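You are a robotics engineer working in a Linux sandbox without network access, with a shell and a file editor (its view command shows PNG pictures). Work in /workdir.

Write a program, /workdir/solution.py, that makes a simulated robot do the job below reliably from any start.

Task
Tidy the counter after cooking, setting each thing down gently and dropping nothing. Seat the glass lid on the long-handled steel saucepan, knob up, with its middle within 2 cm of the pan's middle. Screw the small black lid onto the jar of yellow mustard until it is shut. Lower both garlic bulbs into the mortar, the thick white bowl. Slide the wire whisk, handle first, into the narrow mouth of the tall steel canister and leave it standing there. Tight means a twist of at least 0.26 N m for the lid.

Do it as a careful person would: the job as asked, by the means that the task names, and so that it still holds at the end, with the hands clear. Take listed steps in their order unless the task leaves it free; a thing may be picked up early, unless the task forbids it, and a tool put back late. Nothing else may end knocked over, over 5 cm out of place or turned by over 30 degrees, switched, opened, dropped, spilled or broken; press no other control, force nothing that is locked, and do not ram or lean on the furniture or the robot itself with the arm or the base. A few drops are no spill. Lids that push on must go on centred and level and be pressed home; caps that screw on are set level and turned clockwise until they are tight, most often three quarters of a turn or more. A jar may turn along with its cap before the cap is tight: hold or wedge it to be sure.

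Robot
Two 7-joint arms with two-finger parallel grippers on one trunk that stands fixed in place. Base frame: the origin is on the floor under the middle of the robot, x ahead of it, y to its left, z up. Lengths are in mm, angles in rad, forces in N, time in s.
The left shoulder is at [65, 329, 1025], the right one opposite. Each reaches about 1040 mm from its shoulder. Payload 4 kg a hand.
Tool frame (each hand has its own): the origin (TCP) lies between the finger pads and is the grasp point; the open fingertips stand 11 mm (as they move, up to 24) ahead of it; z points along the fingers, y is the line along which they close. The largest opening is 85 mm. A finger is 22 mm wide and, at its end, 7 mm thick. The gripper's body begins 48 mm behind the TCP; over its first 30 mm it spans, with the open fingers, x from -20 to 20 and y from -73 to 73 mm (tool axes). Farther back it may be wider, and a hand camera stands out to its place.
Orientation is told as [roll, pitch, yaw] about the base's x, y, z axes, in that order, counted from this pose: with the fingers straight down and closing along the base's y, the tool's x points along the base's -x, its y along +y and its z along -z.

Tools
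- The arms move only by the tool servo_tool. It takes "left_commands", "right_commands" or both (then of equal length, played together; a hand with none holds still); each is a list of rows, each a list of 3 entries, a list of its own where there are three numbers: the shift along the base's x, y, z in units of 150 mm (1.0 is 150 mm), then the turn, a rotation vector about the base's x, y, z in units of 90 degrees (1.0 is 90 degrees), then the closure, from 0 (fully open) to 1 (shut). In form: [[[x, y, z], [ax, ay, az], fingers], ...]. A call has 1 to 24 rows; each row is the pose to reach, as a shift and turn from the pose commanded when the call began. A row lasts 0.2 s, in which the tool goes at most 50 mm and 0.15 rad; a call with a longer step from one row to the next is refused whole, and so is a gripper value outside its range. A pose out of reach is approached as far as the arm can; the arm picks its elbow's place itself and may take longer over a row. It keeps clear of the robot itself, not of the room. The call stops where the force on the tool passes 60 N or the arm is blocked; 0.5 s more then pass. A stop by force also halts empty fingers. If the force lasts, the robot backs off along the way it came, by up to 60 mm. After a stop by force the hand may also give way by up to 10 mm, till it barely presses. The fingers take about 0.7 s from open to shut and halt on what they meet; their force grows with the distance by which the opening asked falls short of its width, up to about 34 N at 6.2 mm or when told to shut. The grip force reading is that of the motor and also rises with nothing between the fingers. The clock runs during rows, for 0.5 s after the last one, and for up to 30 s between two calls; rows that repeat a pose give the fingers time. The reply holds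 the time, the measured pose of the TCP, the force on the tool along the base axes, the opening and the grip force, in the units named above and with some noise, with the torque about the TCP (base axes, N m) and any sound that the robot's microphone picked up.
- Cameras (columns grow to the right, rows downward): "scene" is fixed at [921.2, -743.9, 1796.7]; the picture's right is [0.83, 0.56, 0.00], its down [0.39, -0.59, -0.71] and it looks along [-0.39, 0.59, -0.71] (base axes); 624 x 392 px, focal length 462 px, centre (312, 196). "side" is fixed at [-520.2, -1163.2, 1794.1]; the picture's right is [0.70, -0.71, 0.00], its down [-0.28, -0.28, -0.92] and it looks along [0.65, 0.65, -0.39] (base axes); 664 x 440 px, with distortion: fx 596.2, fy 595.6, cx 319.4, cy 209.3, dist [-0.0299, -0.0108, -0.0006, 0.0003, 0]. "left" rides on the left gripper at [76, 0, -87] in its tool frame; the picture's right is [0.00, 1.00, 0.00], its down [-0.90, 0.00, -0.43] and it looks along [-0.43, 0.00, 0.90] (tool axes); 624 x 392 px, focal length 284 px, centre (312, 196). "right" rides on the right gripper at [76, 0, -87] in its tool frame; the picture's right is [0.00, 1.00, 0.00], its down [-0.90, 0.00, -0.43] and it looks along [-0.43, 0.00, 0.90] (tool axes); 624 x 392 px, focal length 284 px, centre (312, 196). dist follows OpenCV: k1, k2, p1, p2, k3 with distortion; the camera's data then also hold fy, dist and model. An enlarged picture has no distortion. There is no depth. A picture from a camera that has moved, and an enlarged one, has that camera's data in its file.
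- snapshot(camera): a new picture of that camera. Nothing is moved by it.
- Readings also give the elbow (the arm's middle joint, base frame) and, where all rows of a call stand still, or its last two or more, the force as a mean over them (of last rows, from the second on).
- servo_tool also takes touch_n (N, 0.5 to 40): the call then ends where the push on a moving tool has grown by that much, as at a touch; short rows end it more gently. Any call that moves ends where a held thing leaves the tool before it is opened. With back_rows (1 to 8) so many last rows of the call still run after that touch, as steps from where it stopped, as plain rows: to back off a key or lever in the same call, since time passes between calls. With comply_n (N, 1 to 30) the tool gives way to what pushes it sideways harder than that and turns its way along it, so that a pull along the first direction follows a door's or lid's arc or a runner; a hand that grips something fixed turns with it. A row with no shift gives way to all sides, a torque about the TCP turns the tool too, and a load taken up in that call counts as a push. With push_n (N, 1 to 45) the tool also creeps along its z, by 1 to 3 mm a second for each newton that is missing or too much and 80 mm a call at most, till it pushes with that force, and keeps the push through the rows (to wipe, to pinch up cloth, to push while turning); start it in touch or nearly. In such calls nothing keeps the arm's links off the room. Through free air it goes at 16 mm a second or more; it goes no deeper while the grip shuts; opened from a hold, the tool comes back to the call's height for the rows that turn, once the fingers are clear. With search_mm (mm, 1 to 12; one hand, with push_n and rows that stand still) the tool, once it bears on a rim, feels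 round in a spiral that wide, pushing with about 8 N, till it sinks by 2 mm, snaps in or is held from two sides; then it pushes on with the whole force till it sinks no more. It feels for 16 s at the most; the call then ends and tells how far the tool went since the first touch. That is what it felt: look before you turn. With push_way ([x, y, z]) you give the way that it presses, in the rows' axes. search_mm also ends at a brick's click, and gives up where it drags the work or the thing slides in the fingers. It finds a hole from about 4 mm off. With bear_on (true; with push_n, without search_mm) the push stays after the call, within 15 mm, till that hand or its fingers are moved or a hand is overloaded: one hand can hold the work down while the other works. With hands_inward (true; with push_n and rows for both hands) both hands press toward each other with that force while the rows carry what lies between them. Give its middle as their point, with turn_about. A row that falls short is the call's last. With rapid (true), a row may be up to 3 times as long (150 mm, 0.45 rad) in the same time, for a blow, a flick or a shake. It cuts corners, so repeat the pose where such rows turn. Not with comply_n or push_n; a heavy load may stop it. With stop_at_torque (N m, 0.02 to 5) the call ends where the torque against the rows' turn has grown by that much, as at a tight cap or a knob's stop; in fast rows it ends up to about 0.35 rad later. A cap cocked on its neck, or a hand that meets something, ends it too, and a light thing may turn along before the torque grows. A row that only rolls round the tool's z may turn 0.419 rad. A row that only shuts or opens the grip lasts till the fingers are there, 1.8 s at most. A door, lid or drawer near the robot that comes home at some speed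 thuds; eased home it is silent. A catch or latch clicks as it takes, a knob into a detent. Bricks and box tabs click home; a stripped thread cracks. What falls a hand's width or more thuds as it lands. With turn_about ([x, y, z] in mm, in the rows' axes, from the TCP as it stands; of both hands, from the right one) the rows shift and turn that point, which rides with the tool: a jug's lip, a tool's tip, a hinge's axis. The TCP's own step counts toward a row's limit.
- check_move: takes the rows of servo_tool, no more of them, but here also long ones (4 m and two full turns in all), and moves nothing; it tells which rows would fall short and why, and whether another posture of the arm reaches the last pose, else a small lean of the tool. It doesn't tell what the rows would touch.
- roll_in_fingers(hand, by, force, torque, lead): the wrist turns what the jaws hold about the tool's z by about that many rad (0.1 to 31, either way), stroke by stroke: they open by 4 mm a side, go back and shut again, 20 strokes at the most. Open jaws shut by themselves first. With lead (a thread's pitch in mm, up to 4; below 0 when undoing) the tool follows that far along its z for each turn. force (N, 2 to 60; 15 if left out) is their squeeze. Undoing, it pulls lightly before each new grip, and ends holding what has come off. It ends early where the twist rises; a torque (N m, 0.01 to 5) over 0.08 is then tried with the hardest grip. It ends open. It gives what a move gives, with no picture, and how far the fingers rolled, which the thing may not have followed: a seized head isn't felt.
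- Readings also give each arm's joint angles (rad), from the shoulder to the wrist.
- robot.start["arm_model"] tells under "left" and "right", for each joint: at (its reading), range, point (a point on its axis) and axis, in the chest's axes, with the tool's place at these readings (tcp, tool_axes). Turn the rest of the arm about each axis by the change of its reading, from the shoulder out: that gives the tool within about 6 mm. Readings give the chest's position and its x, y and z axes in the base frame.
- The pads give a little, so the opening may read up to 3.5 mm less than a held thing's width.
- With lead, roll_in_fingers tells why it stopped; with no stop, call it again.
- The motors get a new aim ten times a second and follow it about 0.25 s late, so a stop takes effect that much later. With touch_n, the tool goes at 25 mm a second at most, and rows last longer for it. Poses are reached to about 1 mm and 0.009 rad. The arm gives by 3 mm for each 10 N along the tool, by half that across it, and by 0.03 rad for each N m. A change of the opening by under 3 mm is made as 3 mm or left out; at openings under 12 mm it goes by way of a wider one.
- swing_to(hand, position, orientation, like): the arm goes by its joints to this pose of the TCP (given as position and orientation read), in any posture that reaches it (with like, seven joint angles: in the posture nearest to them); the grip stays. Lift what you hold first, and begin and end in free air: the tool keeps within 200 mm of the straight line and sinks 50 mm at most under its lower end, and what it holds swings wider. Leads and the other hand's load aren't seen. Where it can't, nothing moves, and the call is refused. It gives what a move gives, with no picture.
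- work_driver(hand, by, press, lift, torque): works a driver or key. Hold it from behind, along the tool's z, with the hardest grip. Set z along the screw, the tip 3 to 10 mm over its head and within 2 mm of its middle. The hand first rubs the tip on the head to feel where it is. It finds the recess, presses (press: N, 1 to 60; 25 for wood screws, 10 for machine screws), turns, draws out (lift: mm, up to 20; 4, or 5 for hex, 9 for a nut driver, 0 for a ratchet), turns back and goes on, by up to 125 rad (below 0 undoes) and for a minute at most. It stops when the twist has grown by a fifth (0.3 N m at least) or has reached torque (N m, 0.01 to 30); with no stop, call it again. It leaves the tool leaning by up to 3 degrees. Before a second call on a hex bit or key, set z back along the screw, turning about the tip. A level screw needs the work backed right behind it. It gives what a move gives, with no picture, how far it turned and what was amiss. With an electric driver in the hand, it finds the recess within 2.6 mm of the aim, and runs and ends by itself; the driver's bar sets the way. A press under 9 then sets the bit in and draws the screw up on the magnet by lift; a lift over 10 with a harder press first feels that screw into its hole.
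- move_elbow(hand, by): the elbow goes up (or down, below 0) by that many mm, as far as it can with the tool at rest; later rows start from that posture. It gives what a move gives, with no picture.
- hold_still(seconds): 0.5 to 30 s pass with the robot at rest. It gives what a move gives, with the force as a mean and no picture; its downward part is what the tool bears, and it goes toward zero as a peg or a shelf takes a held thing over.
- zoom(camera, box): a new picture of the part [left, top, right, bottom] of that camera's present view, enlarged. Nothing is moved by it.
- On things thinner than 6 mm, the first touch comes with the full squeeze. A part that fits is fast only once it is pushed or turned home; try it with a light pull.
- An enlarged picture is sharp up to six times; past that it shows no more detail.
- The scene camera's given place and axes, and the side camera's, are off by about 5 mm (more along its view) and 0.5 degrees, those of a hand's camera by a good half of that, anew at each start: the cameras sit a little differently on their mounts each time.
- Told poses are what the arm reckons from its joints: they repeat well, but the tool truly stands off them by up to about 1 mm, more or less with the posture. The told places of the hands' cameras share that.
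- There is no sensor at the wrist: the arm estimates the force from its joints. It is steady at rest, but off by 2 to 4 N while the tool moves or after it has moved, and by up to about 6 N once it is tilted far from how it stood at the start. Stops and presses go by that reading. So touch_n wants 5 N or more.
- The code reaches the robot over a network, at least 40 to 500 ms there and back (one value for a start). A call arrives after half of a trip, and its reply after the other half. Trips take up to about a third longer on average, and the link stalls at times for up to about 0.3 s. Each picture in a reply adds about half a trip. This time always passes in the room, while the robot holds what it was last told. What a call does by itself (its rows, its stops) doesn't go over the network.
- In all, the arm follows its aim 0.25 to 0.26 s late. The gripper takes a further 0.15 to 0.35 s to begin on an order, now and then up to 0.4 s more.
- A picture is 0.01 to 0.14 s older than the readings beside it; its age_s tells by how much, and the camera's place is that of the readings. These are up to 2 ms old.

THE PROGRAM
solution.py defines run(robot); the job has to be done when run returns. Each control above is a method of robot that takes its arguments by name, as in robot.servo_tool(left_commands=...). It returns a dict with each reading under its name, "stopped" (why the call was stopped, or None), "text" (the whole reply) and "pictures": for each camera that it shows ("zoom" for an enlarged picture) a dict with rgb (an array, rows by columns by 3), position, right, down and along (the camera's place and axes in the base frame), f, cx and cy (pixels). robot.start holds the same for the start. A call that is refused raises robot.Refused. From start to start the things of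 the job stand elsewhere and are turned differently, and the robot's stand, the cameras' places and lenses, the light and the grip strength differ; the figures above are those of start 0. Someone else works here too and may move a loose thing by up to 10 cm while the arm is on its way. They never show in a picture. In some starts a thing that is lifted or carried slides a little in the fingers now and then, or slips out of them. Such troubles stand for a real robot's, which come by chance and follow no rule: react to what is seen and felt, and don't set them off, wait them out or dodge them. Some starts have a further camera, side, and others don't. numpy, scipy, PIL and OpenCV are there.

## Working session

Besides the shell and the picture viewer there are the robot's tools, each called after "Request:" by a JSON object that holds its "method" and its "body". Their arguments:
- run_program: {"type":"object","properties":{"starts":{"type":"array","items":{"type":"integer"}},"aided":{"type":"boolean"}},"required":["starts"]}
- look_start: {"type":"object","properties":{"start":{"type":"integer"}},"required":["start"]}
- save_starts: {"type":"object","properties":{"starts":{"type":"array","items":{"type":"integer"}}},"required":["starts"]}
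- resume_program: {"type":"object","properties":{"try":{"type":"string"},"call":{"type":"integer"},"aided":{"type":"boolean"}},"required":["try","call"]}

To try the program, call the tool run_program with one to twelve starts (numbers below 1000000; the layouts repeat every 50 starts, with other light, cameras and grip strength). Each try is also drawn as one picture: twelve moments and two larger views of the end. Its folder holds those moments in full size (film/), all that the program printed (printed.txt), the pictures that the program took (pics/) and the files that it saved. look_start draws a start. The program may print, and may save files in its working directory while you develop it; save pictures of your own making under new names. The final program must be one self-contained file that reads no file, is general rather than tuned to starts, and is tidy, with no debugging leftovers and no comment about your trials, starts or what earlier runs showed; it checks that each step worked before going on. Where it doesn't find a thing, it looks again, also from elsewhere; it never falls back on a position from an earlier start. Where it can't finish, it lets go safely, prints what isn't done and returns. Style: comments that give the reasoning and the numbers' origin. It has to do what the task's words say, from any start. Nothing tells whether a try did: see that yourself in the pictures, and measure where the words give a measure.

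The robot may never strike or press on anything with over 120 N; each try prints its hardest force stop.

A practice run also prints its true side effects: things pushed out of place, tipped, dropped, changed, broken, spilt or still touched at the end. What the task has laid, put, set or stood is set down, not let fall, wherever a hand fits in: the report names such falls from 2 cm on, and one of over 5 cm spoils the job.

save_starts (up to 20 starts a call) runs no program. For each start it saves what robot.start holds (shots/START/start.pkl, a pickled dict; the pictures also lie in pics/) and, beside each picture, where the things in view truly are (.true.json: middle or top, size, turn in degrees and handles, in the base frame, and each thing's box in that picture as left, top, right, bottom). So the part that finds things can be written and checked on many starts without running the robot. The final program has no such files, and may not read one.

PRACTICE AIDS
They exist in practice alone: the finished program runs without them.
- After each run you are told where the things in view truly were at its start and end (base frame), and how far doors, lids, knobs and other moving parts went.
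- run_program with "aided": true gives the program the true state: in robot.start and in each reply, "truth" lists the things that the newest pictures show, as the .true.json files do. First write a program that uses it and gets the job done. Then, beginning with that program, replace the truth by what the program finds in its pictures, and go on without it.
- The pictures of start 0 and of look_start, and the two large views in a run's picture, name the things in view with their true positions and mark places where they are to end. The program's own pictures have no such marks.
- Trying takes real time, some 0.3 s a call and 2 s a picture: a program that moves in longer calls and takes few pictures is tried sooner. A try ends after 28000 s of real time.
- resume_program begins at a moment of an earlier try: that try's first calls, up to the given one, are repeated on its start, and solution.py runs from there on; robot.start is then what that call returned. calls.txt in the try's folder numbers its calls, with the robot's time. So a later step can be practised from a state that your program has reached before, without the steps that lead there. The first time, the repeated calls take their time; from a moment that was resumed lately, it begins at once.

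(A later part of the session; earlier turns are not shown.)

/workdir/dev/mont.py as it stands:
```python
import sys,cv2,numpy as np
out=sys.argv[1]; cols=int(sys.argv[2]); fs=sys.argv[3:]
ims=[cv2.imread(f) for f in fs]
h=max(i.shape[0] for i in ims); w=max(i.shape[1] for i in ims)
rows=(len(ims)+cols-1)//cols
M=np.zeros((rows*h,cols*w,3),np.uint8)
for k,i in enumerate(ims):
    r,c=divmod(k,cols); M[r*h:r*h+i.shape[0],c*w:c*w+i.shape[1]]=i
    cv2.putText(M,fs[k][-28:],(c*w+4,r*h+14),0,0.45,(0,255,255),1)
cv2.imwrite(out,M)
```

View /tmp/m1.png

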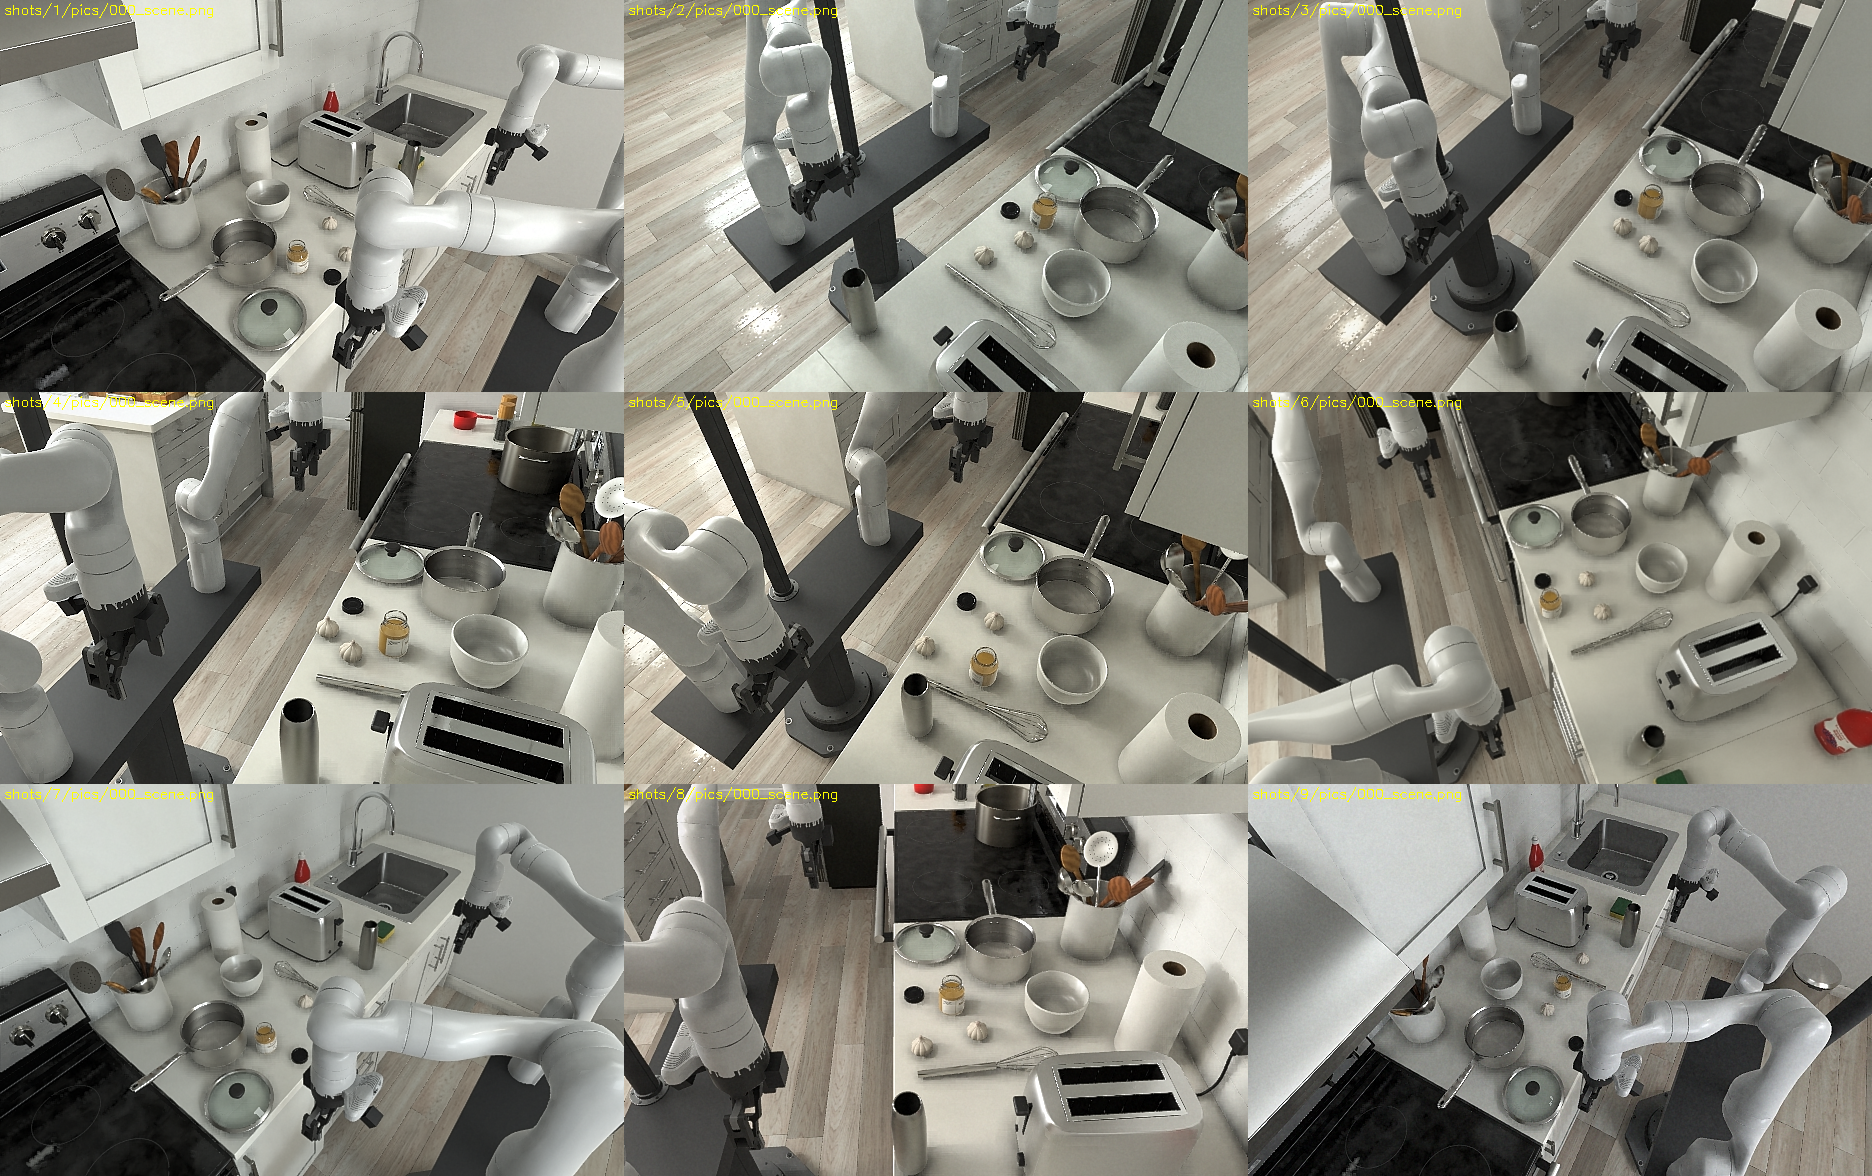

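```bash
cd /workdir && cat > dev/base.py <<'E'
import numpy as np, pickle, time
from scipy.spatial.transform import Rotation as Rot
R0=np.diag([-1.,1.,-1.])
def tool_R(o): return Rot.from_euler('xyz',o).as_matrix()@R0
def tool_o(R): return Rot.from_matrix(R@R0).as_euler('xyz')
def rv(v): return Rot.from_rotvec(v).as_matrix()
def pose(az,tilt,roll=0.):
    """tool pointing toward azimuth az (deg), tilted from straight down by tilt; roll 0 = camera on the far side"""
    return rv([0,0,np.radians(az)])@rv([0,-np.radians(tilt),0])@rv([0,0,np.pi+np.radians(roll)])@R0
class B:
    def __init__(s,robot):
        s.r=robot; s.last=robot.start; s.g={'left':0.,'right':0.}; s.n=0
        for h in s.g: s.g[h]=0. if s.last[h+'_grip_force']<5 else 1.
    def P(s,h): return np.array(s.last[h+'_position'],float)
    def R(s,h): return tool_R(s.last[h+'_orientation'])
    def keep(s,r):
        if 'left_position' in r or 'right_position' in r:
            s.last={**s.last,**r}
        return r
    def move(s,h,p=None,R=None,g=None,step=40,astep=0.13,rot=None,verbose=True,**kw):
        p0,Ra=s.P(h),s.R(h)
        p=p0 if p is None else np.array(p,float); R=Ra if R is None else R
        w=Rot.from_matrix(R@Ra.T).as_rotvec() if rot is None else np.array(rot,float)
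        if g is not None: s.g[h]=g
        n=int(max(1,np.ceil(np.linalg.norm(p-p0)/step),np.ceil(np.linalg.norm(w)/astep)))
        k=0
        while k<n:
            m=min(24,n-k)
            rows=[[list((p-p0)*i/n/150),list(w*i/n/(np.pi/2)),s.g[h]] for i in range(1,m+1)]
            r=s.keep(s.r.servo_tool(**{h+'_commands':rows},**kw)); k+=m
            if r['stopped']: break
        if verbose: s.say(h,r,p)
        return r
    def say(s,h,r,p=None):
        print(h,'t',r.get('clock'),'want',None if p is None else np.round(p,1),'at',r.get(h+'_position'),'o',r.get(h+'_orientation'),'F',r.get(h+'_wrist_force'),'T',r.get(h+'_torque'),'w',r.get(h+'_gripper_width'),r.get(h+'_grip_force'),'q',r.get(h+'_joint angles'),'el',r.get(h+'_elbow'),'STOP' if r['stopped'] else '',r['stopped'] or '',list(r.get('pictures',{})))
    def grip(s,h,g):
        s.g[h]=g
        r=s.keep(s.r.servo_tool(**{h+'_commands':[[[0,0,0],[0,0,0],g]]})); s.say(h,r); return r
E
cat > dev/e1.py <<'E'
def run(robot):
    b=B(robot)
    print(robot.start.keys())
    r=b.move('left',[400,300,1250])
    print(r['text']); print(r.keys())
    r=b.move('right',[400,-300,1250])
    b.move('left',rot=[0,0,np.pi])
    b.move('right',rot=[0,0,-np.pi])
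    b.move('left',[620,150,1200],pose(-15,35))
    r=robot.snapshot(camera='left'); print(r['text'],r.keys())
    r=robot.zoom(camera='left',box=[156,98,468,294]); print(r['text'],{k:(v.shape if k=='rgb' else v) for k,v in r['pictures']['zoom'].items()})
    r=robot.zoom(camera='left',box=[200,100,300,200]); print(r['text'],{k:(v.shape if k=='rgb' else v) for k,v in r['pictures']['zoom'].items()})
    r=robot.zoom(camera='left',box=[0,0,624,392]); print(r['text'],{k:(v.shape if k=='rgb' else v) for k,v in r['pictures']['zoom'].items()})
    b.move('right',[620,-220,1200],pose(10,35))
    r=robot.snapshot(camera='right')
    r=robot.snapshot(camera='scene')
    r=robot.snapshot(camera='side')
    r=robot.check_move(right_commands=[[[2,1,-1],[0,0,0],0]]); print(r['text'],r.keys())
E
cat dev/base.py dev/e1.py > solution.py
```

```text
(no output)
```

Request:
{"method": "run_program", "body": {"starts": [0], "aided": true}}

```text
start 0: the program ran to its end; ended at 22 s after 16 calls; force stops 0; side effects: none; picture: runs/002_start0/film.png
truly, at the start (base frame, mm): saucepan lid middle [590.0, 260.0, 944.0], turned -90.0 degrees; saucepan middle [770.0, 253.0, 964.0], turned 90.0 degrees; mustard jar middle [650.0, 90.0, 958.0], turned -90.0 degrees; garlic bulb middle [612.0, -89.0, 937.0], turned 70.0 degrees; mortar middle [860.0, -37.0, 960.0], turned 80.0 degrees; garlic bulb middle [735.0, -89.0, 937.0], turned -164.0 degrees; whisk middle [698.0, -173.0, 932.0], turned 101.0 degrees; steel canister middle [620.0, -462.0, 1005.0], turned -55.0 degrees; lid middle [550.0, 60.0, 921.0], turned -90.0 degrees; toaster cancel button middle [725.0, -330.0, 953.0], slid to -0.0 (shut 0.0, open 2.0); toaster browning dial middle [722.0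, -390.0, 953.0], turned to 100.0 degrees (shut 0.0, open 250.0); sponge middle [650.0, -570.0, 931.0]
truly, at the end (base frame, mm): saucepan lid middle [590.0, 260.0, 944.0], turned -90.0 degrees; saucepan middle [770.0, 253.0, 964.0], turned 90.0 degrees; mustard jar middle [650.0, 90.0, 958.0], turned -90.0 degrees; garlic bulb middle [612.0, -89.0, 937.0], turned 70.0 degrees; mortar middle [860.0, -37.0, 960.0], turned 80.0 degrees; garlic bulb middle [735.0, -89.0, 937.0], turned -164.0 degrees; whisk middle [698.0, -173.0, 932.0], turned 101.0 degrees; steel canister middle [620.0, -462.0, 1005.0], turned -55.0 degrees; toaster cancel button middle [725.0, -330.0, 953.0], slid to -0.0 (shut 0.0, open 2.0); lid middle [550.0, 60.0, 921.0], turned -90.0 degrees; toaster lever middle [831.0, -360.0, 1041.0], slid to -0.0 (shut 0.0, open 76.0); toaster browning dial middle [722.0, -390.0, 953.0], turned to 100.0 degrees (shut 0.0, open 250.0); toaster middle [862.0, -360.0, 1010.0], turned -90.0 degrees; ladle middle [988.0, 237.0, 1027.0], turned 82.0 degrees; cooking spoon middle [988.0, 203.0, 1047.0], turned 144.0 degrees; wooden spoon middle [1006.0, 185.0, 1063.0], turned 125.0 degrees
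truly, parts that move: toaster cancel button slides from 0 (shut) to 2 (open) mm: -0 at the start, -0 to -0 on the way, -0 at the end; toaster browning dial turns from 0 (shut) to 250 (open) degrees: 100 at the start, 100 to 100 on the way, 100 at the end; toaster lever slides from 0 (shut) to 76 (open) mm: -0 at the start, -0 to -0 on the way, -0 at the end
t axes', 'truth', 'pictures'])
right t 2.9 want [ 400. -300. 1250.] at [400.5, -300.4, 1250.0] o [0.0, -0.002, -0.002] F [-1.2, 1.0, -3.3] T [-0.07, -0.36, -0.14] w 85.2 0.0 q [2.206, -0.274, 1.714, 1.101, 0.297, 1.983, 2.775] el [133.9, -408.9, 1432.0]   []
left t 9.3 want [ 399.5  299.8 1250. ] at [399.9, 299.9, 1249.8] o [0.0, 0.0, -3.14] F [-0.2, -1.4, -0.2] T [0.05, 0.06, -0.08] w 85.2 0.1 q [2.454, -0.145, 2.241, 1.096, 0.122, 1.951, -0.164] el [113.0, 353.1, 1442.0]   []
right t 15.6 want [ 400.3 -300.1 1249.7] at [400.1, -300.1, 1249.7] o [-0.002, -0.002, -3.14] F [-0.7, 0.4, -1.8] T [0.11, -0.22, 0.01] w 85.2 0.1 q [2.534, -0.136, 2.356, 1.094, 0.101, 1.951, -0.134] el [112.2, -347.0, 1442.1]   []
left t 17.9 want [ 620.  150. 1200.] at [619.8, 149.5, 1200.2] o [0.002, 0.609, 2.881] F [0.1, -0.6, -0.9] T [-0.02, -0.01, -0.09] w 85.2 0.1 q [2.787, -0.311, 2.215, 1.295, 0.419, 1.066, -0.304] el [181.9, 357.8, 1426.9]   []
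taken dict_keys(['stopped', 'text', 'taken', 'truth', 'pictures'])
2.00 times; it has an f, cx and cy of its own {'position': array([ 633.1,  146.1, 1315.6]), 'right': array([-2.575e-01, -9.663e-01,  6.000e-04]), 'down': array([-0.9535,  0.2539, -0.1623]), 'along': array([ 0.1567, -0.0424, -0.9867]), 'f': 567.4, 'cx': 312.0, 'cy': 196.0, 'age_s': 0.042, 'rgb': (392, 624, 3)}
3.92 times; it has an f, cx and cy of its own {'position': array([ 633. ,  146.1, 1315.6]), 'right': array([-2.575e-01, -9.663e-01,  5.000e-04]), 'down': array([-0.9535,  0.254 , -0.1624]), 'along': array([ 0.1568, -0.0423, -0.9867]), 'f': 1112.1, 'cx': 555.0, 'cy': 376.3, 'age_s': 0.05, 'rgb': (392, 624, 3)}
1.00 times; it has an f, cx and cy of its own {'position': array([ 633. ,  146. , 1315.6]), 'right': array([-2.575e-01, -9.663e-01,  4.000e-04]), 'down': array([-0.9535,  0.254 , -0.1624]), 'along': array([ 0.1569, -0.0422, -0.9867]), 'f': 283.7, 'cx': 312.0, 'cy': 196.0, 'age_s': 0.044, 'rgb': (392, 624, 3)}
right t 20.8 want [ 620. -220. 1200.] at [619.7, -218.5, 1199.5] o [0.0, 0.604, -2.971] F [0.9, -3.1, -1.5] T [0.39, -0.29, 0.31] w 85.2 0.1 q [2.688, -0.237, 2.334, 1.346, 0.276, 1.035, -0.185] el [151.9, -357.0, 1435.1]   []
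right hand would fall short: row 1 (row 1: joint 1 at its end (1 is at the shoulder); short by 129.0 mm and 0.0 rad; no clear posture reaches the last pose from here; it does with the tool turned by [0.367, -0.314, 0.209] rad about the base axes) dict_keys(['stopped', 'text', 'right hand would fall short', 'truth', 'pictures'])
```

```bash
cd /workdir && ls runs/002_start0 runs/002_start0/* && cat runs/002_start0/printed.txt | head -40; cat runs/002_start0/calls.txt | cut -c1-200
```

```text
runs/002_start0/calls.txt
runs/002_start0/film.png
runs/002_start0/printed.txt
runs/002_start0/solution.py

runs/002_start0:
calls.txt
film
film.png
pics
printed.txt
solution.py

runs/002_start0/film:
00_0s.png
01_0s.png
02_8s.png
03_8s.png
04_15s.png
05_15s.png
06_21s.png
07_21s.png
08_21s.png
09_21s.png
10_22s.png
11_22s.png

runs/002_start0/pics:
000_left.json
000_left.png
000_right.json
000_right.png
000_scene.json
000_scene.png
000_side.json
000_side.png
010_left.json
010_left.png
011_zoom.json
011_zoom.png
012_zoom.json
012_zoom.png
013_zoom.json
013_zoom.png
016_right.json
016_right.png
017_scene.json
017_scene.png
018_side.json
018_side.png
dict_keys(['stopped', 'text', 'clock', 'left_position', 'left_orientation', 'left_wrist_force', 'left_torque', 'left_gripper_width', 'left_grip_force', 'left_joint angles', 'left_elbow', 'right_position', 'right_orientation', 'right_wrist_force', 'right_torque', 'right_gripper_width', 'right_grip_force', 'right_joint angles', 'right_elbow', 'chest position', 'chest axes', 'truth', 'pictures', 'arm_model'])
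left t 1.4 want [ 400.  300. 1250.] at [399.6, 300.0, 1250.3] o [-0.002, 0.0, 0.0] F [-0.5, 0.6, -0.9] T [-0.17, -0.13, -0.06] w 85.2 0.1 q [2.21, -0.387, 1.487, 1.101, 0.433, 2.033, 2.616] el [160.0, 446.0, 1416.9]   []
clock: 1.4
left_position: [399.6, 300.0, 1250.3]
left_orientation: [-0.002, 0.0, 0.0]
left_wrist_force: [-0.5, 0.6, -0.9]
left_torque: [-0.17, -0.13, -0.06]
left_gripper_width: 85.2
left_grip_force: 0.1
left_joint angles: [2.21, -0.387, 1.487, 1.101, 0.433, 2.033, 2.616]
left_elbow: [160.0, 446.0, 1416.9]
right_position: [373.8, -335.8, 1129.5]
right_orientation: [0.0, -0.002, 0.0]
right_wrist_force: [0.1, 0.1, -0.1]
right_torque: [0.01, 0.01, 0.01]
right_gripper_width: 85.2
right_grip_force: 0.0
right_joint angles: [1.408, -0.129, 1.293, 1.621, 0.126, 1.553, 3.023]
right_elbow: [61.9, -378.9, 1443.1]
left joints allow a turn about the tool's z of: [0.349, -6.109]
chest position: [-0.1, -0.2, 1024.9]
chest axes: [[1.0, 0.0, 0.0], [0.0, 1.0, 0.0], [0.0, 0.0, 1.0]]
dict_keys(['stopped', 'text', 'clock', 'left_position', 'left_orientation', 'left_wrist_force', 'left_torque', 'left_gripper_width', 'left_grip_force', 'left_joint angles', 'left_elbow', 'right_position', 'right_orientation', 'right_wrist_force', 'right_torque', 'right_gripper_width', 'right_grip_force', 'right_joint angles', 'right_elbow', "left joints allow a turn about the tool's z of", 'chest position', 'chest axes', 'truth', 'pictures'])
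right t 2.9 want [ 400. -300. 1250.] at [400.5, -300.4, 1250.0] o [0.0, -0.002, -0.002] F [-1.2, 1.0, -3.3] T [-0.07, -0.36, -0.14] w 85.2 0.0 q [2.206, -0.274, 1.714, 1.101, 0.297, 1.983, 2.775] el [133.9, -408.9, 1432.0]   []
left t 9.3 want [ 399.5  299.8 1250. ] at [399.9, 299.9, 1249.8] o [0.0, 0.0, -3.14] F [-0.2, -1.4, -0.2] T [0.05, 0.06, -0.08] w 85.2 0.1 q [2.454, -0.145, 2.241, 1.096, 0.122, 1.951, -0.164] el [113.0, 353.1, 1442.0]   []
right t 15.6 want [ 400.3 -300.1 1249.7] at [400.1, -300.1, 1249.7] o [-0.002, -0.002, -3.14] F [-0.7, 0.4, -1.8] T [0.11, -0.22, 0.01] w 85.2 0.1 q [2.534, -0.136, 2.356, 1.094, 0.101, 1.951, -0.134] el [112.2, -347.0, 1442.1]   []
left t 17.9 want [ 620.  150. 1200.] at [619.8, 149.5, 1200.2] o [0.002, 0.609, 2.881] F [0.1, -0.6, -0.9] T [-0.02, -0.01, -0.09] w 85.2 0.1 q [2.787, -0.311, 2.215, 1.295, 0.419, 1.066, -0.304] el [181.9, 357.8, 1426.9]   []
taken dict_keys(['stopped', 'text', 'taken', 'truth', 'pictures'])
2.00 times; it has an f, cx and cy of its own {'position': array([ 633.1,  146.1, 1315.6]), 'right': array([-2.575e-01, -9.663e-01,  6.000e-04]), 'down': array([-0.9535,  0.2539, -0.1623]), 'along': array([ 0.1567, -0.0424, -0.9867]), 'f': 567.4, 'cx': 312.0, 'cy': 196.0, 'age_s': 0.042, 'rgb': (392, 624, 3)}
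3.92 times; it has an f, cx and cy of its own {'position': array([ 633. ,  146.1, 1315.6]), 'right': array([-2.575e-01, -9.663e-01,  5.000e-04]), 'down': array([-0.9535,  0.254 , -0.1624]), 'along': array([ 0.1568, -0.0423, -0.9867]), 'f': 1112.1, 'cx': 555.0, 'cy': 376.3, 'age_s': 0.05, 'rgb': (392, 624, 3)}
1.00 times; it has an f, cx and cy of its own {'position': array([ 633. ,  146. , 1315.6]), 'right': array([-2.575e-01, -9.663e-01,  4.000e-04]), 'down': array([-0.9535,  0.254 , -0.1624]), 'along': array([ 0.1569, -0.0422, -0.9867]), 'f': 283.7, 'cx': 312.0, 'cy': 196.0, 'age_s': 0.044, 'rgb': (392, 624, 3)}
right t 20.8 want [ 620. -220. 1200.] at [619.7, -218.5, 1199.5] o [0.0, 0.604, -2.971] F [0.9, -3.1, -1.5] T [0.39, -0.29, 0.31] w 85.2 0.1 q [2.688, -0.237, 2.334, 1.346, 0.276, 1.035, -0.185] el [151.9, -357.0, 1435.1]   []
right hand would fall short: row 1 (row 1: joint 1 at its end (1 is at the shoulder); short by 129.0 mm and 0.0 rad; no clear posture reaches the last pose from here; it does with the tool turned by [0.367, -0.314, 0.209] rad about the base axes) dict_keys(['stopped', 'text', 'right hand would fall short', 'truth', 'pictures'])
1 1.4 s servo_tool
2 2.9 s servo_tool
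3 8.4 s servo_tool
4 9.3 s servo_tool
5 14.8 s servo_tool
6 15.6 s servo_tool
7 17.9 s servo_tool
8 18.0 s snapshot
9 18.3 s zoom
10 18.6 s zoom
11 18.8 s zoom
12 20.8 s servo_tool
13 20.9 s snapshot
14 21.1 s snapshot
15 21.4 s snapshot
16 21.6 s check_move
```

View /workdir/runs/002_start0/film.png

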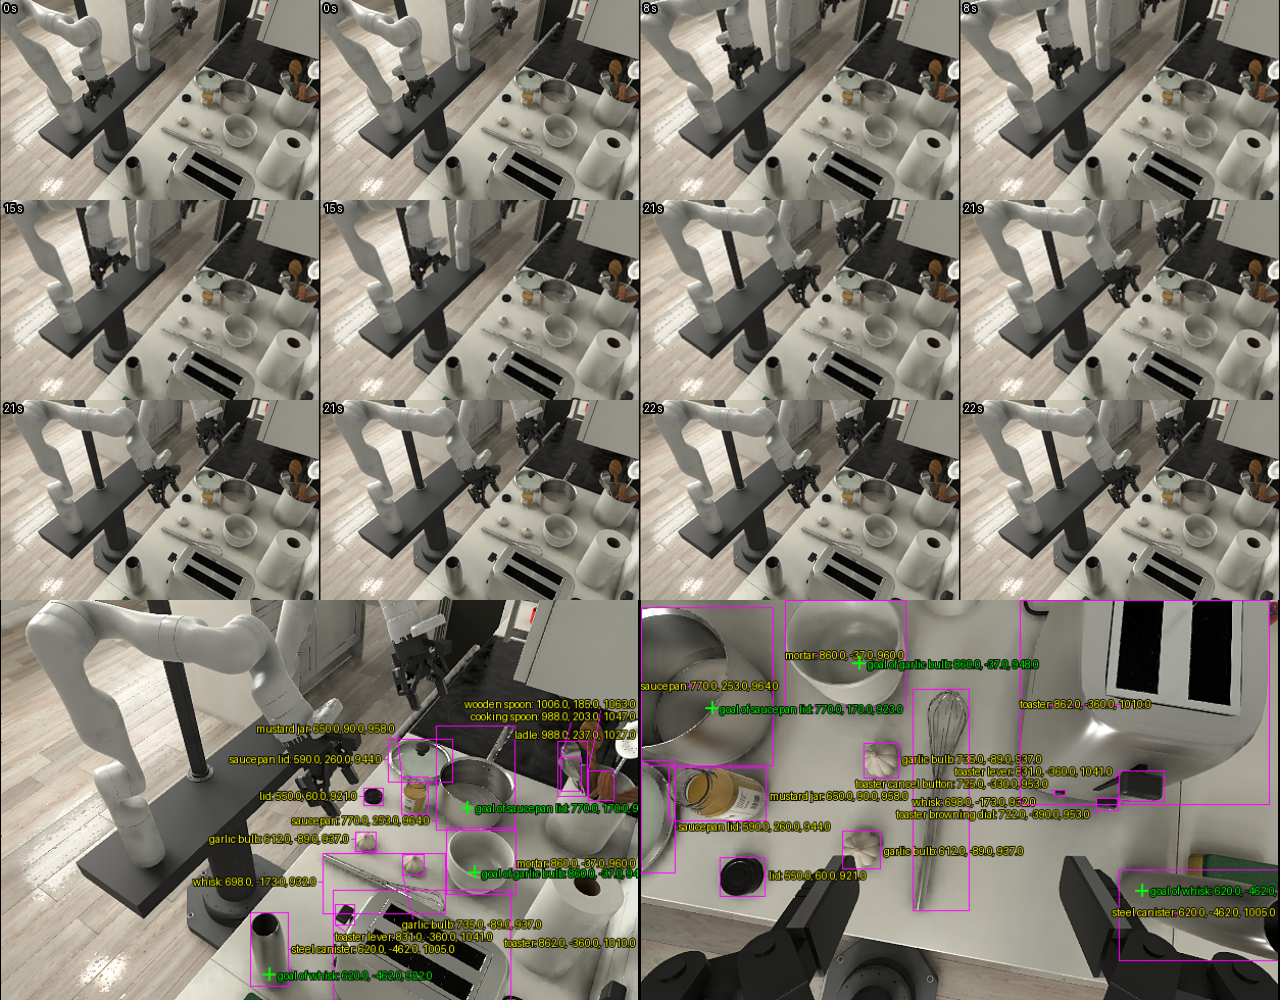

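```bash
cd /workdir && python3 dev/mont.py /tmp/m1.png 2 runs/002_start0/pics/01[0-8]*.png
```

```text
(no output)
```

View /tmp/m1.png

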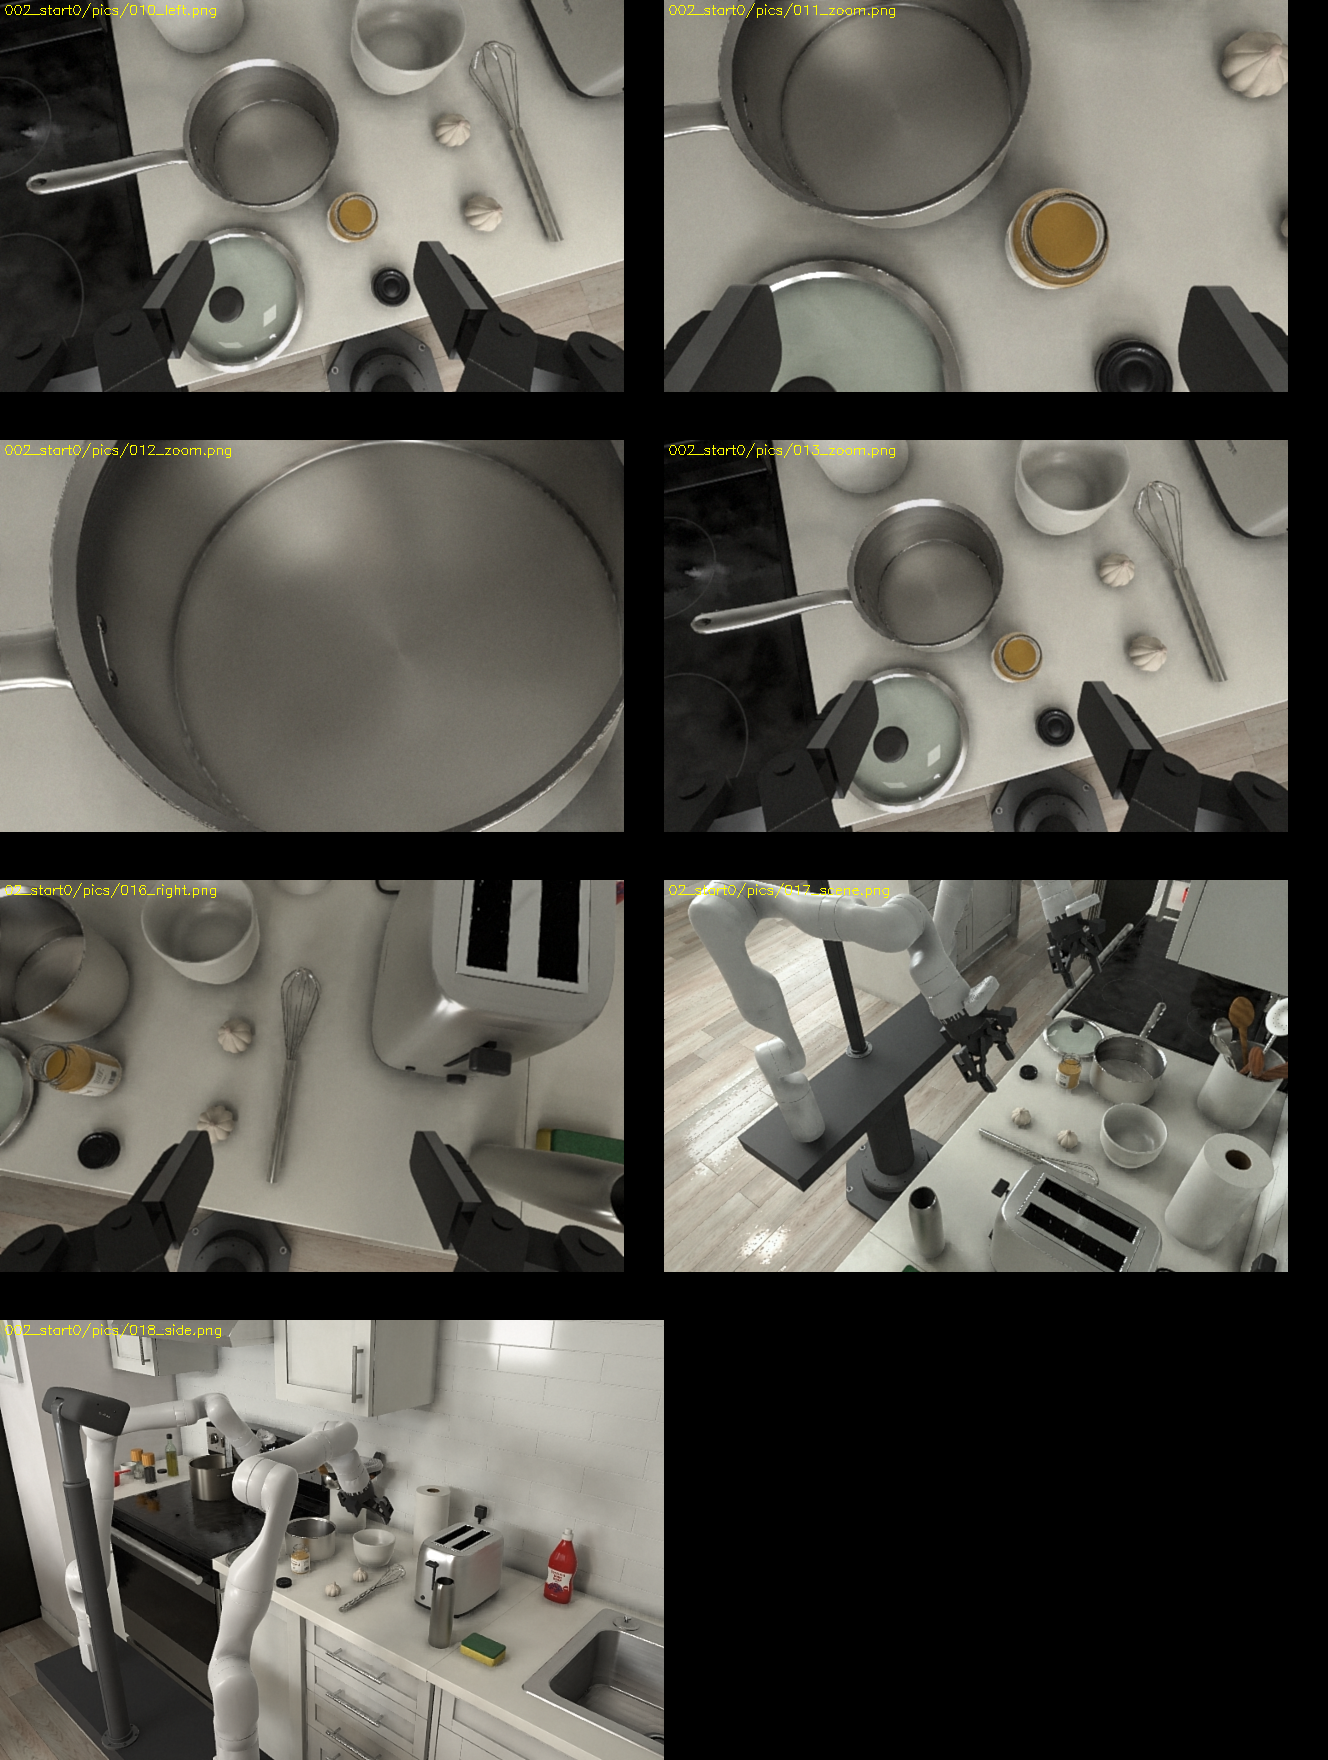

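```bash
cd /workdir && cat > dev/kin.py <<'E'
class Arm:
    def __init__(s,start,h):
        m=start['arm_model'][h]; c=np.array(start['chest position']); A=np.array(start['chest axes'])
        s.at=np.array(m['at']); s.ax=np.array(m['axis'])@A; s.pt=np.array(m['point'])@A+c
        s.ax/=np.linalg.norm(s.ax,axis=1)[:,None]
        s.lo,s.hi=np.array(m['range']).T; s.tcp=np.array(m['tcp'])@A+c; s.Rt=(np.array(m['tool_axes'])@A).T
    def fk(s,q):
        R=np.eye(3); t=np.zeros(3); P=[];X=[]
        for i in range(7):
            P.append(R@s.pt[i]+t); X.append(R@s.ax[i])
            Ri=rv(s.ax[i]*(q[i]-s.at[i]))
            t=R@(s.pt[i]-Ri@s.pt[i])+t; R=R@Ri
        return R@s.tcp+t,R@s.Rt,np.array(P),np.array(X)
    def ik(s,p,R,q,it=80):
        q=np.array(q,float)
        for _ in range(it):
            a,Ra,P,X=s.fk(q)
            e=np.r_[(np.array(p)-a)/300,Rot.from_matrix(R@Ra.T).as_rotvec()]
            if np.linalg.norm(e)<1e-4: break
            J=np.r_[np.cross(X,a-P).T/300,X.T]
            d=J.T@np.linalg.solve(J@J.T+1e-3*np.eye(6),e)
            d*=min(1,0.3/np.abs(d).max())
            q=np.clip(q+d,s.lo,s.hi)
        return q,np.linalg.norm(e)
E
cat > /tmp/t.py <<'E'
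exec(open('dev/base.py').read()); exec(open('dev/kin.py').read())
st=pickle.load(open('shots/0/start.pkl','rb'))
np.set_printoptions(precision=2,suppress=True)
for h,sg in (('left',1),('right',-1)):
    A=Arm(st,h)
    p,R,P,X=A.fk(np.zeros(7)); print(h,p,'\n',R,'\n',P,'\n',X)
    for p,R in (([450,sg*300,1200],pose(0,25)),([700,sg*150,1000],pose(-sg*15,0)),([920,0,950],pose(-sg*20,45))):
        q,e=A.ik(p,R,[0,0.3,0,1.3,0,1,0]); print(q,e,A.fk(q)[2][3])
        q,e=A.ik(p,R,[0,0.3,0,1.3,0,1,3]); print(q,e,A.fk(q)[2][3])
print(Arm(st,'left').fk([2.787, -0.311, 2.215, 1.295, 0.419, 1.066, -0.304])[0])
E
python3 /tmp/t.py
```

```text
left [  59.95  328.4  2069.57] 
 [[-1.  0. -0.]
 [-0. -1.  0.]
 [-0.  0.  1.]] 
 [[  59.9   329.8   896.5 ]
 [  59.94  335.16 1024.9 ]
 [  59.88  341.58 1235.27]
 [  59.86  335.21 1445.7 ]
 [  59.85  328.87 1654.16]
 [  59.87  328.64 1760.07]
 [  59.9   328.44 1927.47]] 
 [[ 0.  0. -1.]
 [-0.  1.  0.]
 [-0.  0.  1.]
 [-0.  1. -0.]
 [-0. -0.  1.]
 [-0.  1. -0.]
 [-0.  0.  1.]]
[ 0.06 -0.12 -0.04  1.57  0.04  1.26 -0.11] 4.1003257355222656e-07 [   9.53  338.35 1442.62]
[ 0.29 -0.13  0.15  1.58  0.08  1.26 -0.15] 3.547374087295273e-06 [  11.26  350.25 1442.42]
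[ 0.26  1.01 -0.07  0.36  0.06  1.77 -0.02] 1.1039140088424053e-05 [ 406.2   243.16 1247.85]
[ 0.34  1.01  0.4   0.38 -0.35  1.78  0.07] 1.0176424207154608e-05 [ 399.19  215.54 1246.21]
[ 0.35  1.18 -0.09  0.45  0.12  0.73 -0.06] 7.75273153047351e-05 [ 426.7   200.59 1185.82]
[ 0.47  1.19  0.53  0.47 -0.59  0.77  0.15] 1.0406631175005892e-05 [ 411.07  156.84 1179.57]
right [  60.05 -328.77 2069.55] 
 [[-1.  0.  0.]
 [-0. -1.  0.]
 [ 0.  0.  1.]] 
 [[  59.9  -330.2   896.5 ]
 [  59.87 -335.58 1024.9 ]
 [  59.92 -341.92 1235.24]
 [  59.92 -335.58 1445.61]
 [  59.85 -329.13 1654.1 ]
 [  59.94 -329.   1760.05]
 [  60.02 -328.79 1927.45]] 
 [[ 0.  0.  1.]
 [ 0.  1.  0.]
 [-0. -0. -1.]
 [ 0.  1. -0.]
 [ 0. -0. -1.]
 [ 0.  1. -0.]
 [-0. -0. -1.]]
[ 0.06 -0.12 -0.04  1.57  0.04  1.26 -0.11] 4.1324335643537135e-07 [   9.51 -338.78 1442.53]
[ 0.29 -0.13  0.15  1.58  0.08  1.26 -0.15] 3.594804508087376e-06 [  11.25 -350.66 1442.33]
[ 0.26  1.01 -0.07  0.36  0.06  1.77 -0.02] 1.156940094512531e-05 [ 406.25 -243.3  1247.37]
[ 0.34  1.01  0.4   0.37 -0.35  1.78  0.07] 1.0444072564808219e-05 [ 399.26 -215.89 1245.77]
[ 0.35  1.18 -0.09  0.45  0.13  0.73 -0.06] 7.999328059896224e-05 [ 426.64 -200.73 1185.33]
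[ 0.47  1.19  0.53  0.46 -0.59  0.77  0.15] 1.0903442039821487e-05 [ 411.06 -157.22 1179.12]
[ 619.88  148.63 1200.67]
```

```bash
cd /workdir && cat >> dev/base.py <<'E'
    def swing(s,h,p,R,like=None):
        kw={} if like is None else {'like':list(map(float,like))}
        r=s.keep(s.r.swing_to(hand=h,position=list(map(float,p)),orientation=list(map(float,tool_o(R))),**kw)); s.say(h,r,p); return r
    def campose(s,cp,R): return np.array(cp)-R@np.array([76,0,-87.])
    def zoomat(s,cam,p,rad,pic=None):
        if pic is None:
            R=s.R(cam); pos=s.P(cam)+R@np.array([76,0,-87.]); ri,dn,al=R@[0,1,0],R@[-.9029,0,-.4299],R@[-.4299,0,.9029]; f,cx,cy=s.r.start['pictures'][cam]['f'],312,196
        else: pos,ri,dn,al,f,cx,cy=[pic[k] for k in ('position','right','down','along','f','cx','cy')]
        d=np.array(p)-pos; z=d@al; u=cx+f*(d@ri)/z; v=cy+f*(d@dn)/z; k=f*rad/z
        return s.r.zoom(camera=cam,box=[int(max(0,u-k*1.59)),int(max(0,v-k)),int(min(624,u+k*1.59)),int(min(392,v+k))])
E
cat > dev/e2.py <<'E'
def run(robot):
    b=B(robot)
    for h,sg in (('left',1),('right',-1)):
        b.swing(h,[420,sg*330,1200],pose(0,20),[0,-0.1,0,1.57,0,1.3,0])
    # hand geometry: right hand pointing +y.. seen by left camera
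    b.move('right',[480,-120,1250],pose(0,60))
    R=pose(-80,100); b.move('left',b.campose([420,170,1340],R),R)
    robot.snapshot(camera='left')
    b.move('right',None,pose(0,60,90))
    robot.snapshot(camera='left')
    b.move('right',None,pose(0,60,90),g=0.4)
    b.grip('right',0.4)
    robot.snapshot(camera='left')
    b.grip('right',0)
    b.move('right',[420,-330,1200],pose(0,20))
    # side views of things
    R=pose(0,90); b.move('left',[420,200,1200],R)
    robot.snapshot(camera='left')
    b.move('left',[420,230,1000],R); b.move('left',[420,230,930],R)
    robot.snapshot(camera='left')
    b.zoomat('left',[590,260,950],60); b.zoomat('left',[650,90,960],60); b.zoomat('left',[550,60,925],30)
    b.move('left',[420,230,1200],R)
    b.move('left',[420,330,1200],pose(0,20))
    R=pose(15,45)
    b.move('right',[760,-140,1100],R)
    robot.snapshot(camera='right')
    b.zoomat('right',[860,-37,980],90); b.zoomat('right',[790,-155,935],70); b.zoomat('right',[735,-89,935],40)
    b.move('right',[600,-300,1200],R)
    b.move('right',[600,-462,1200],pose(-10,30))
    robot.snapshot(camera='right')
    b.zoomat('right',[620,-462,1095],45)
    b.move('right',[420,-330,1200],pose(0,90))
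    robot.snapshot(camera='right')
    b.move('right',[400,-400,1030],pose(-10,90))
    robot.snapshot(camera='right')
    b.zoomat('right',[620,-462,1010],100)
E
cat dev/base.py dev/e2.py > solution.py
```

```text
(no output)
```

Request:
{"method": "run_program", "body": {"starts": [0], "aided": true}}

```text
start 0: the program crashed; ended at 39 s after 18 calls; force stops 0; side effects: none; picture: runs/003_start0/film.png
truly, at the start (base frame, mm): saucepan lid middle [590.0, 260.0, 944.0], turned -90.0 degrees; saucepan middle [770.0, 253.0, 964.0], turned 90.0 degrees; mustard jar middle [650.0, 90.0, 958.0], turned -90.0 degrees; garlic bulb middle [612.0, -89.0, 937.0], turned 70.0 degrees; mortar middle [860.0, -37.0, 960.0], turned 80.0 degrees; garlic bulb middle [735.0, -89.0, 937.0], turned -164.0 degrees; whisk middle [698.0, -173.0, 932.0], turned 101.0 degrees; steel canister middle [620.0, -462.0, 1005.0], turned -55.0 degrees; lid middle [550.0, 60.0, 921.0], turned -90.0 degrees; toaster cancel button middle [725.0, -330.0, 953.0], slid to -0.0 (shut 0.0, open 2.0); toaster browning dial middle [722.0, -390.0, 953.0], turned to 100.0 degrees (shut 0.0, open 250.0); sponge middle [650.0, -570.0, 931.0]
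truly, at the end (base frame, mm): saucepan lid middle [590.0, 260.0, 944.0], turned -90.0 degrees; saucepan middle [770.0, 253.0, 964.0], turned 90.0 degrees; mustard jar middle [650.0, 90.0, 958.0], turned -90.0 degrees; garlic bulb middle [612.0, -89.0, 937.0], turned 70.0 degrees; mortar middle [860.0, -37.0, 960.0], turned 80.0 degrees; garlic bulb middle [735.0, -89.0, 937.0], turned -164.0 degrees; whisk middle [698.0, -173.0, 932.0], turned 101.0 degrees; steel canister middle [620.0, -462.0, 1005.0], turned -55.0 degrees; lid middle [550.0, 60.0, 921.0], turned -90.0 degrees; toaster browning dial middle [722.0, -390.0, 953.0], turned to 100.0 degrees (shut 0.0, open 250.0); sponge middle [650.0, -570.0, 931.0]; toaster lever middle [831.0, -360.0, 1041.0], slid to -0.0 (shut 0.0, open 76.0)
truly, parts that move: toaster cancel button slides from 0 (shut) to 2 (open) mm: -0 at the start, -0 to -0 on the way, -0 at the end; toaster browning dial turns from 0 (shut) to 250 (open) degrees: 100 at the start, 100 to 100 on the way, 100 at the end; toaster lever slides from 0 (shut) to 76 (open) mm: -0 at the start, -0 to -0 on the way, -0 at the end
ight t 28.7 want [ 480.4 -120.3 1250. ] at [480.3, -120.2, 1249.6] o [1.052, 0.002, -1.572] F [1.3, -3.4, 0.3] T [0.19, -0.04, 0.49] w 51.2 0.1 q [0.056, -0.157, -0.726, 1.805, 0.855, 0.822, 0.354] el [-9.9, -340.9, 1439.9]   []
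right t 29.6 want None at [480.3, -120.1, 1249.6] o [1.052, 0.002, -1.572] F [1.4, -3.3, 0.3] T [0.19, -0.04, 0.49] w 51.2 0.0 q [0.056, -0.157, -0.726, 1.805, 0.855, 0.822, 0.354] el [-9.9, -340.9, 1439.9]   []
right t 31.1 want None at [480.3, -120.1, 1249.6] o [1.052, 0.002, -1.572] F [1.4, -3.4, 0.3] T [0.2, -0.04, 0.49] w 85.2 0.0 q [0.056, -0.157, -0.726, 1.805, 0.855, 0.822, 0.354] el [-9.9, -340.9, 1439.9]   []
right t 34.4 want [ 420. -330. 1200.] at [420.1, -330.1, 1200.4] o [-0.009, 0.347, 3.142] F [1.0, -0.4, -1.3] T [0.18, 0.05, 0.14] w 85.2 0.1 q [-0.216, -0.131, -0.162, 1.541, -0.047, 1.382, 0.052] el [3.9, -323.2, 1442.1]   []
left t 36.4 want [ 420.  200. 1200.] at [430.8, 127.1, 1245.9] o [2.845, 1.466, -1.093] F [0.0, -0.7, -2.8] T [-0.37, -0.14, -0.31] w 85.2 0.2 q [0.333, -0.173, 0.379, 2.534, -2.18, 1.133, 2.546] el [-4.2, 358.0, 1440.0]   []
left t 37.8 want [ 420.  230. 1000.] at [431.2, 127.3, 1245.3] o [2.842, 1.466, -1.096] F [-0.6, -0.1, -1.3] T [-0.15, -0.04, -0.25] w 85.2 0.0 q [0.229, -0.162, 0.293, 2.532, -2.171, 1.154, 2.531] el [-3.1, 350.0, 1440.0]   []
left t 38.9 want [420. 230. 930.] at [430.7, 127.8, 1243.9] o [2.845, 1.465, -1.093] F [-0.4, 0.0, -2.1] T [-0.26, -0.09, -0.39] w 85.2 0.1 q [0.056, -0.147, 0.15, 2.532, -2.157, 1.196, 2.515] el [-0.0, 339.1, 1441.1]   []
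Traceback (most recent call last):
  File "solution.py", line 69, in run
    b.zoomat('left',[590,260,950],60); b.zoomat('left',[650,90,960],60); b.zoomat('left',[550,60,925],30)
    ~~~~~~~~^^^^^^^^^^^^^^^^^^^^^^^^^
  File "solution.py", line 48, in zoomat
    return s.r.zoom(camera=cam,box=[int(max(0,u-k*1.59)),int(max(0,v-k)),int(min(624,u+k*1.59)),int(min(392,v+k))])
           ~~~~~~~~^^^^^^^^^^^^^^^^^^^^^^^^^^^^^^^^^^^^^^^^^^^^^^^^^^^^^^^^^^^^^^^^^^^^^^^^^^^^^^^^^^^^^^^^^^^^^^^^
Refused: 495 is not a number from 0 to 392
```

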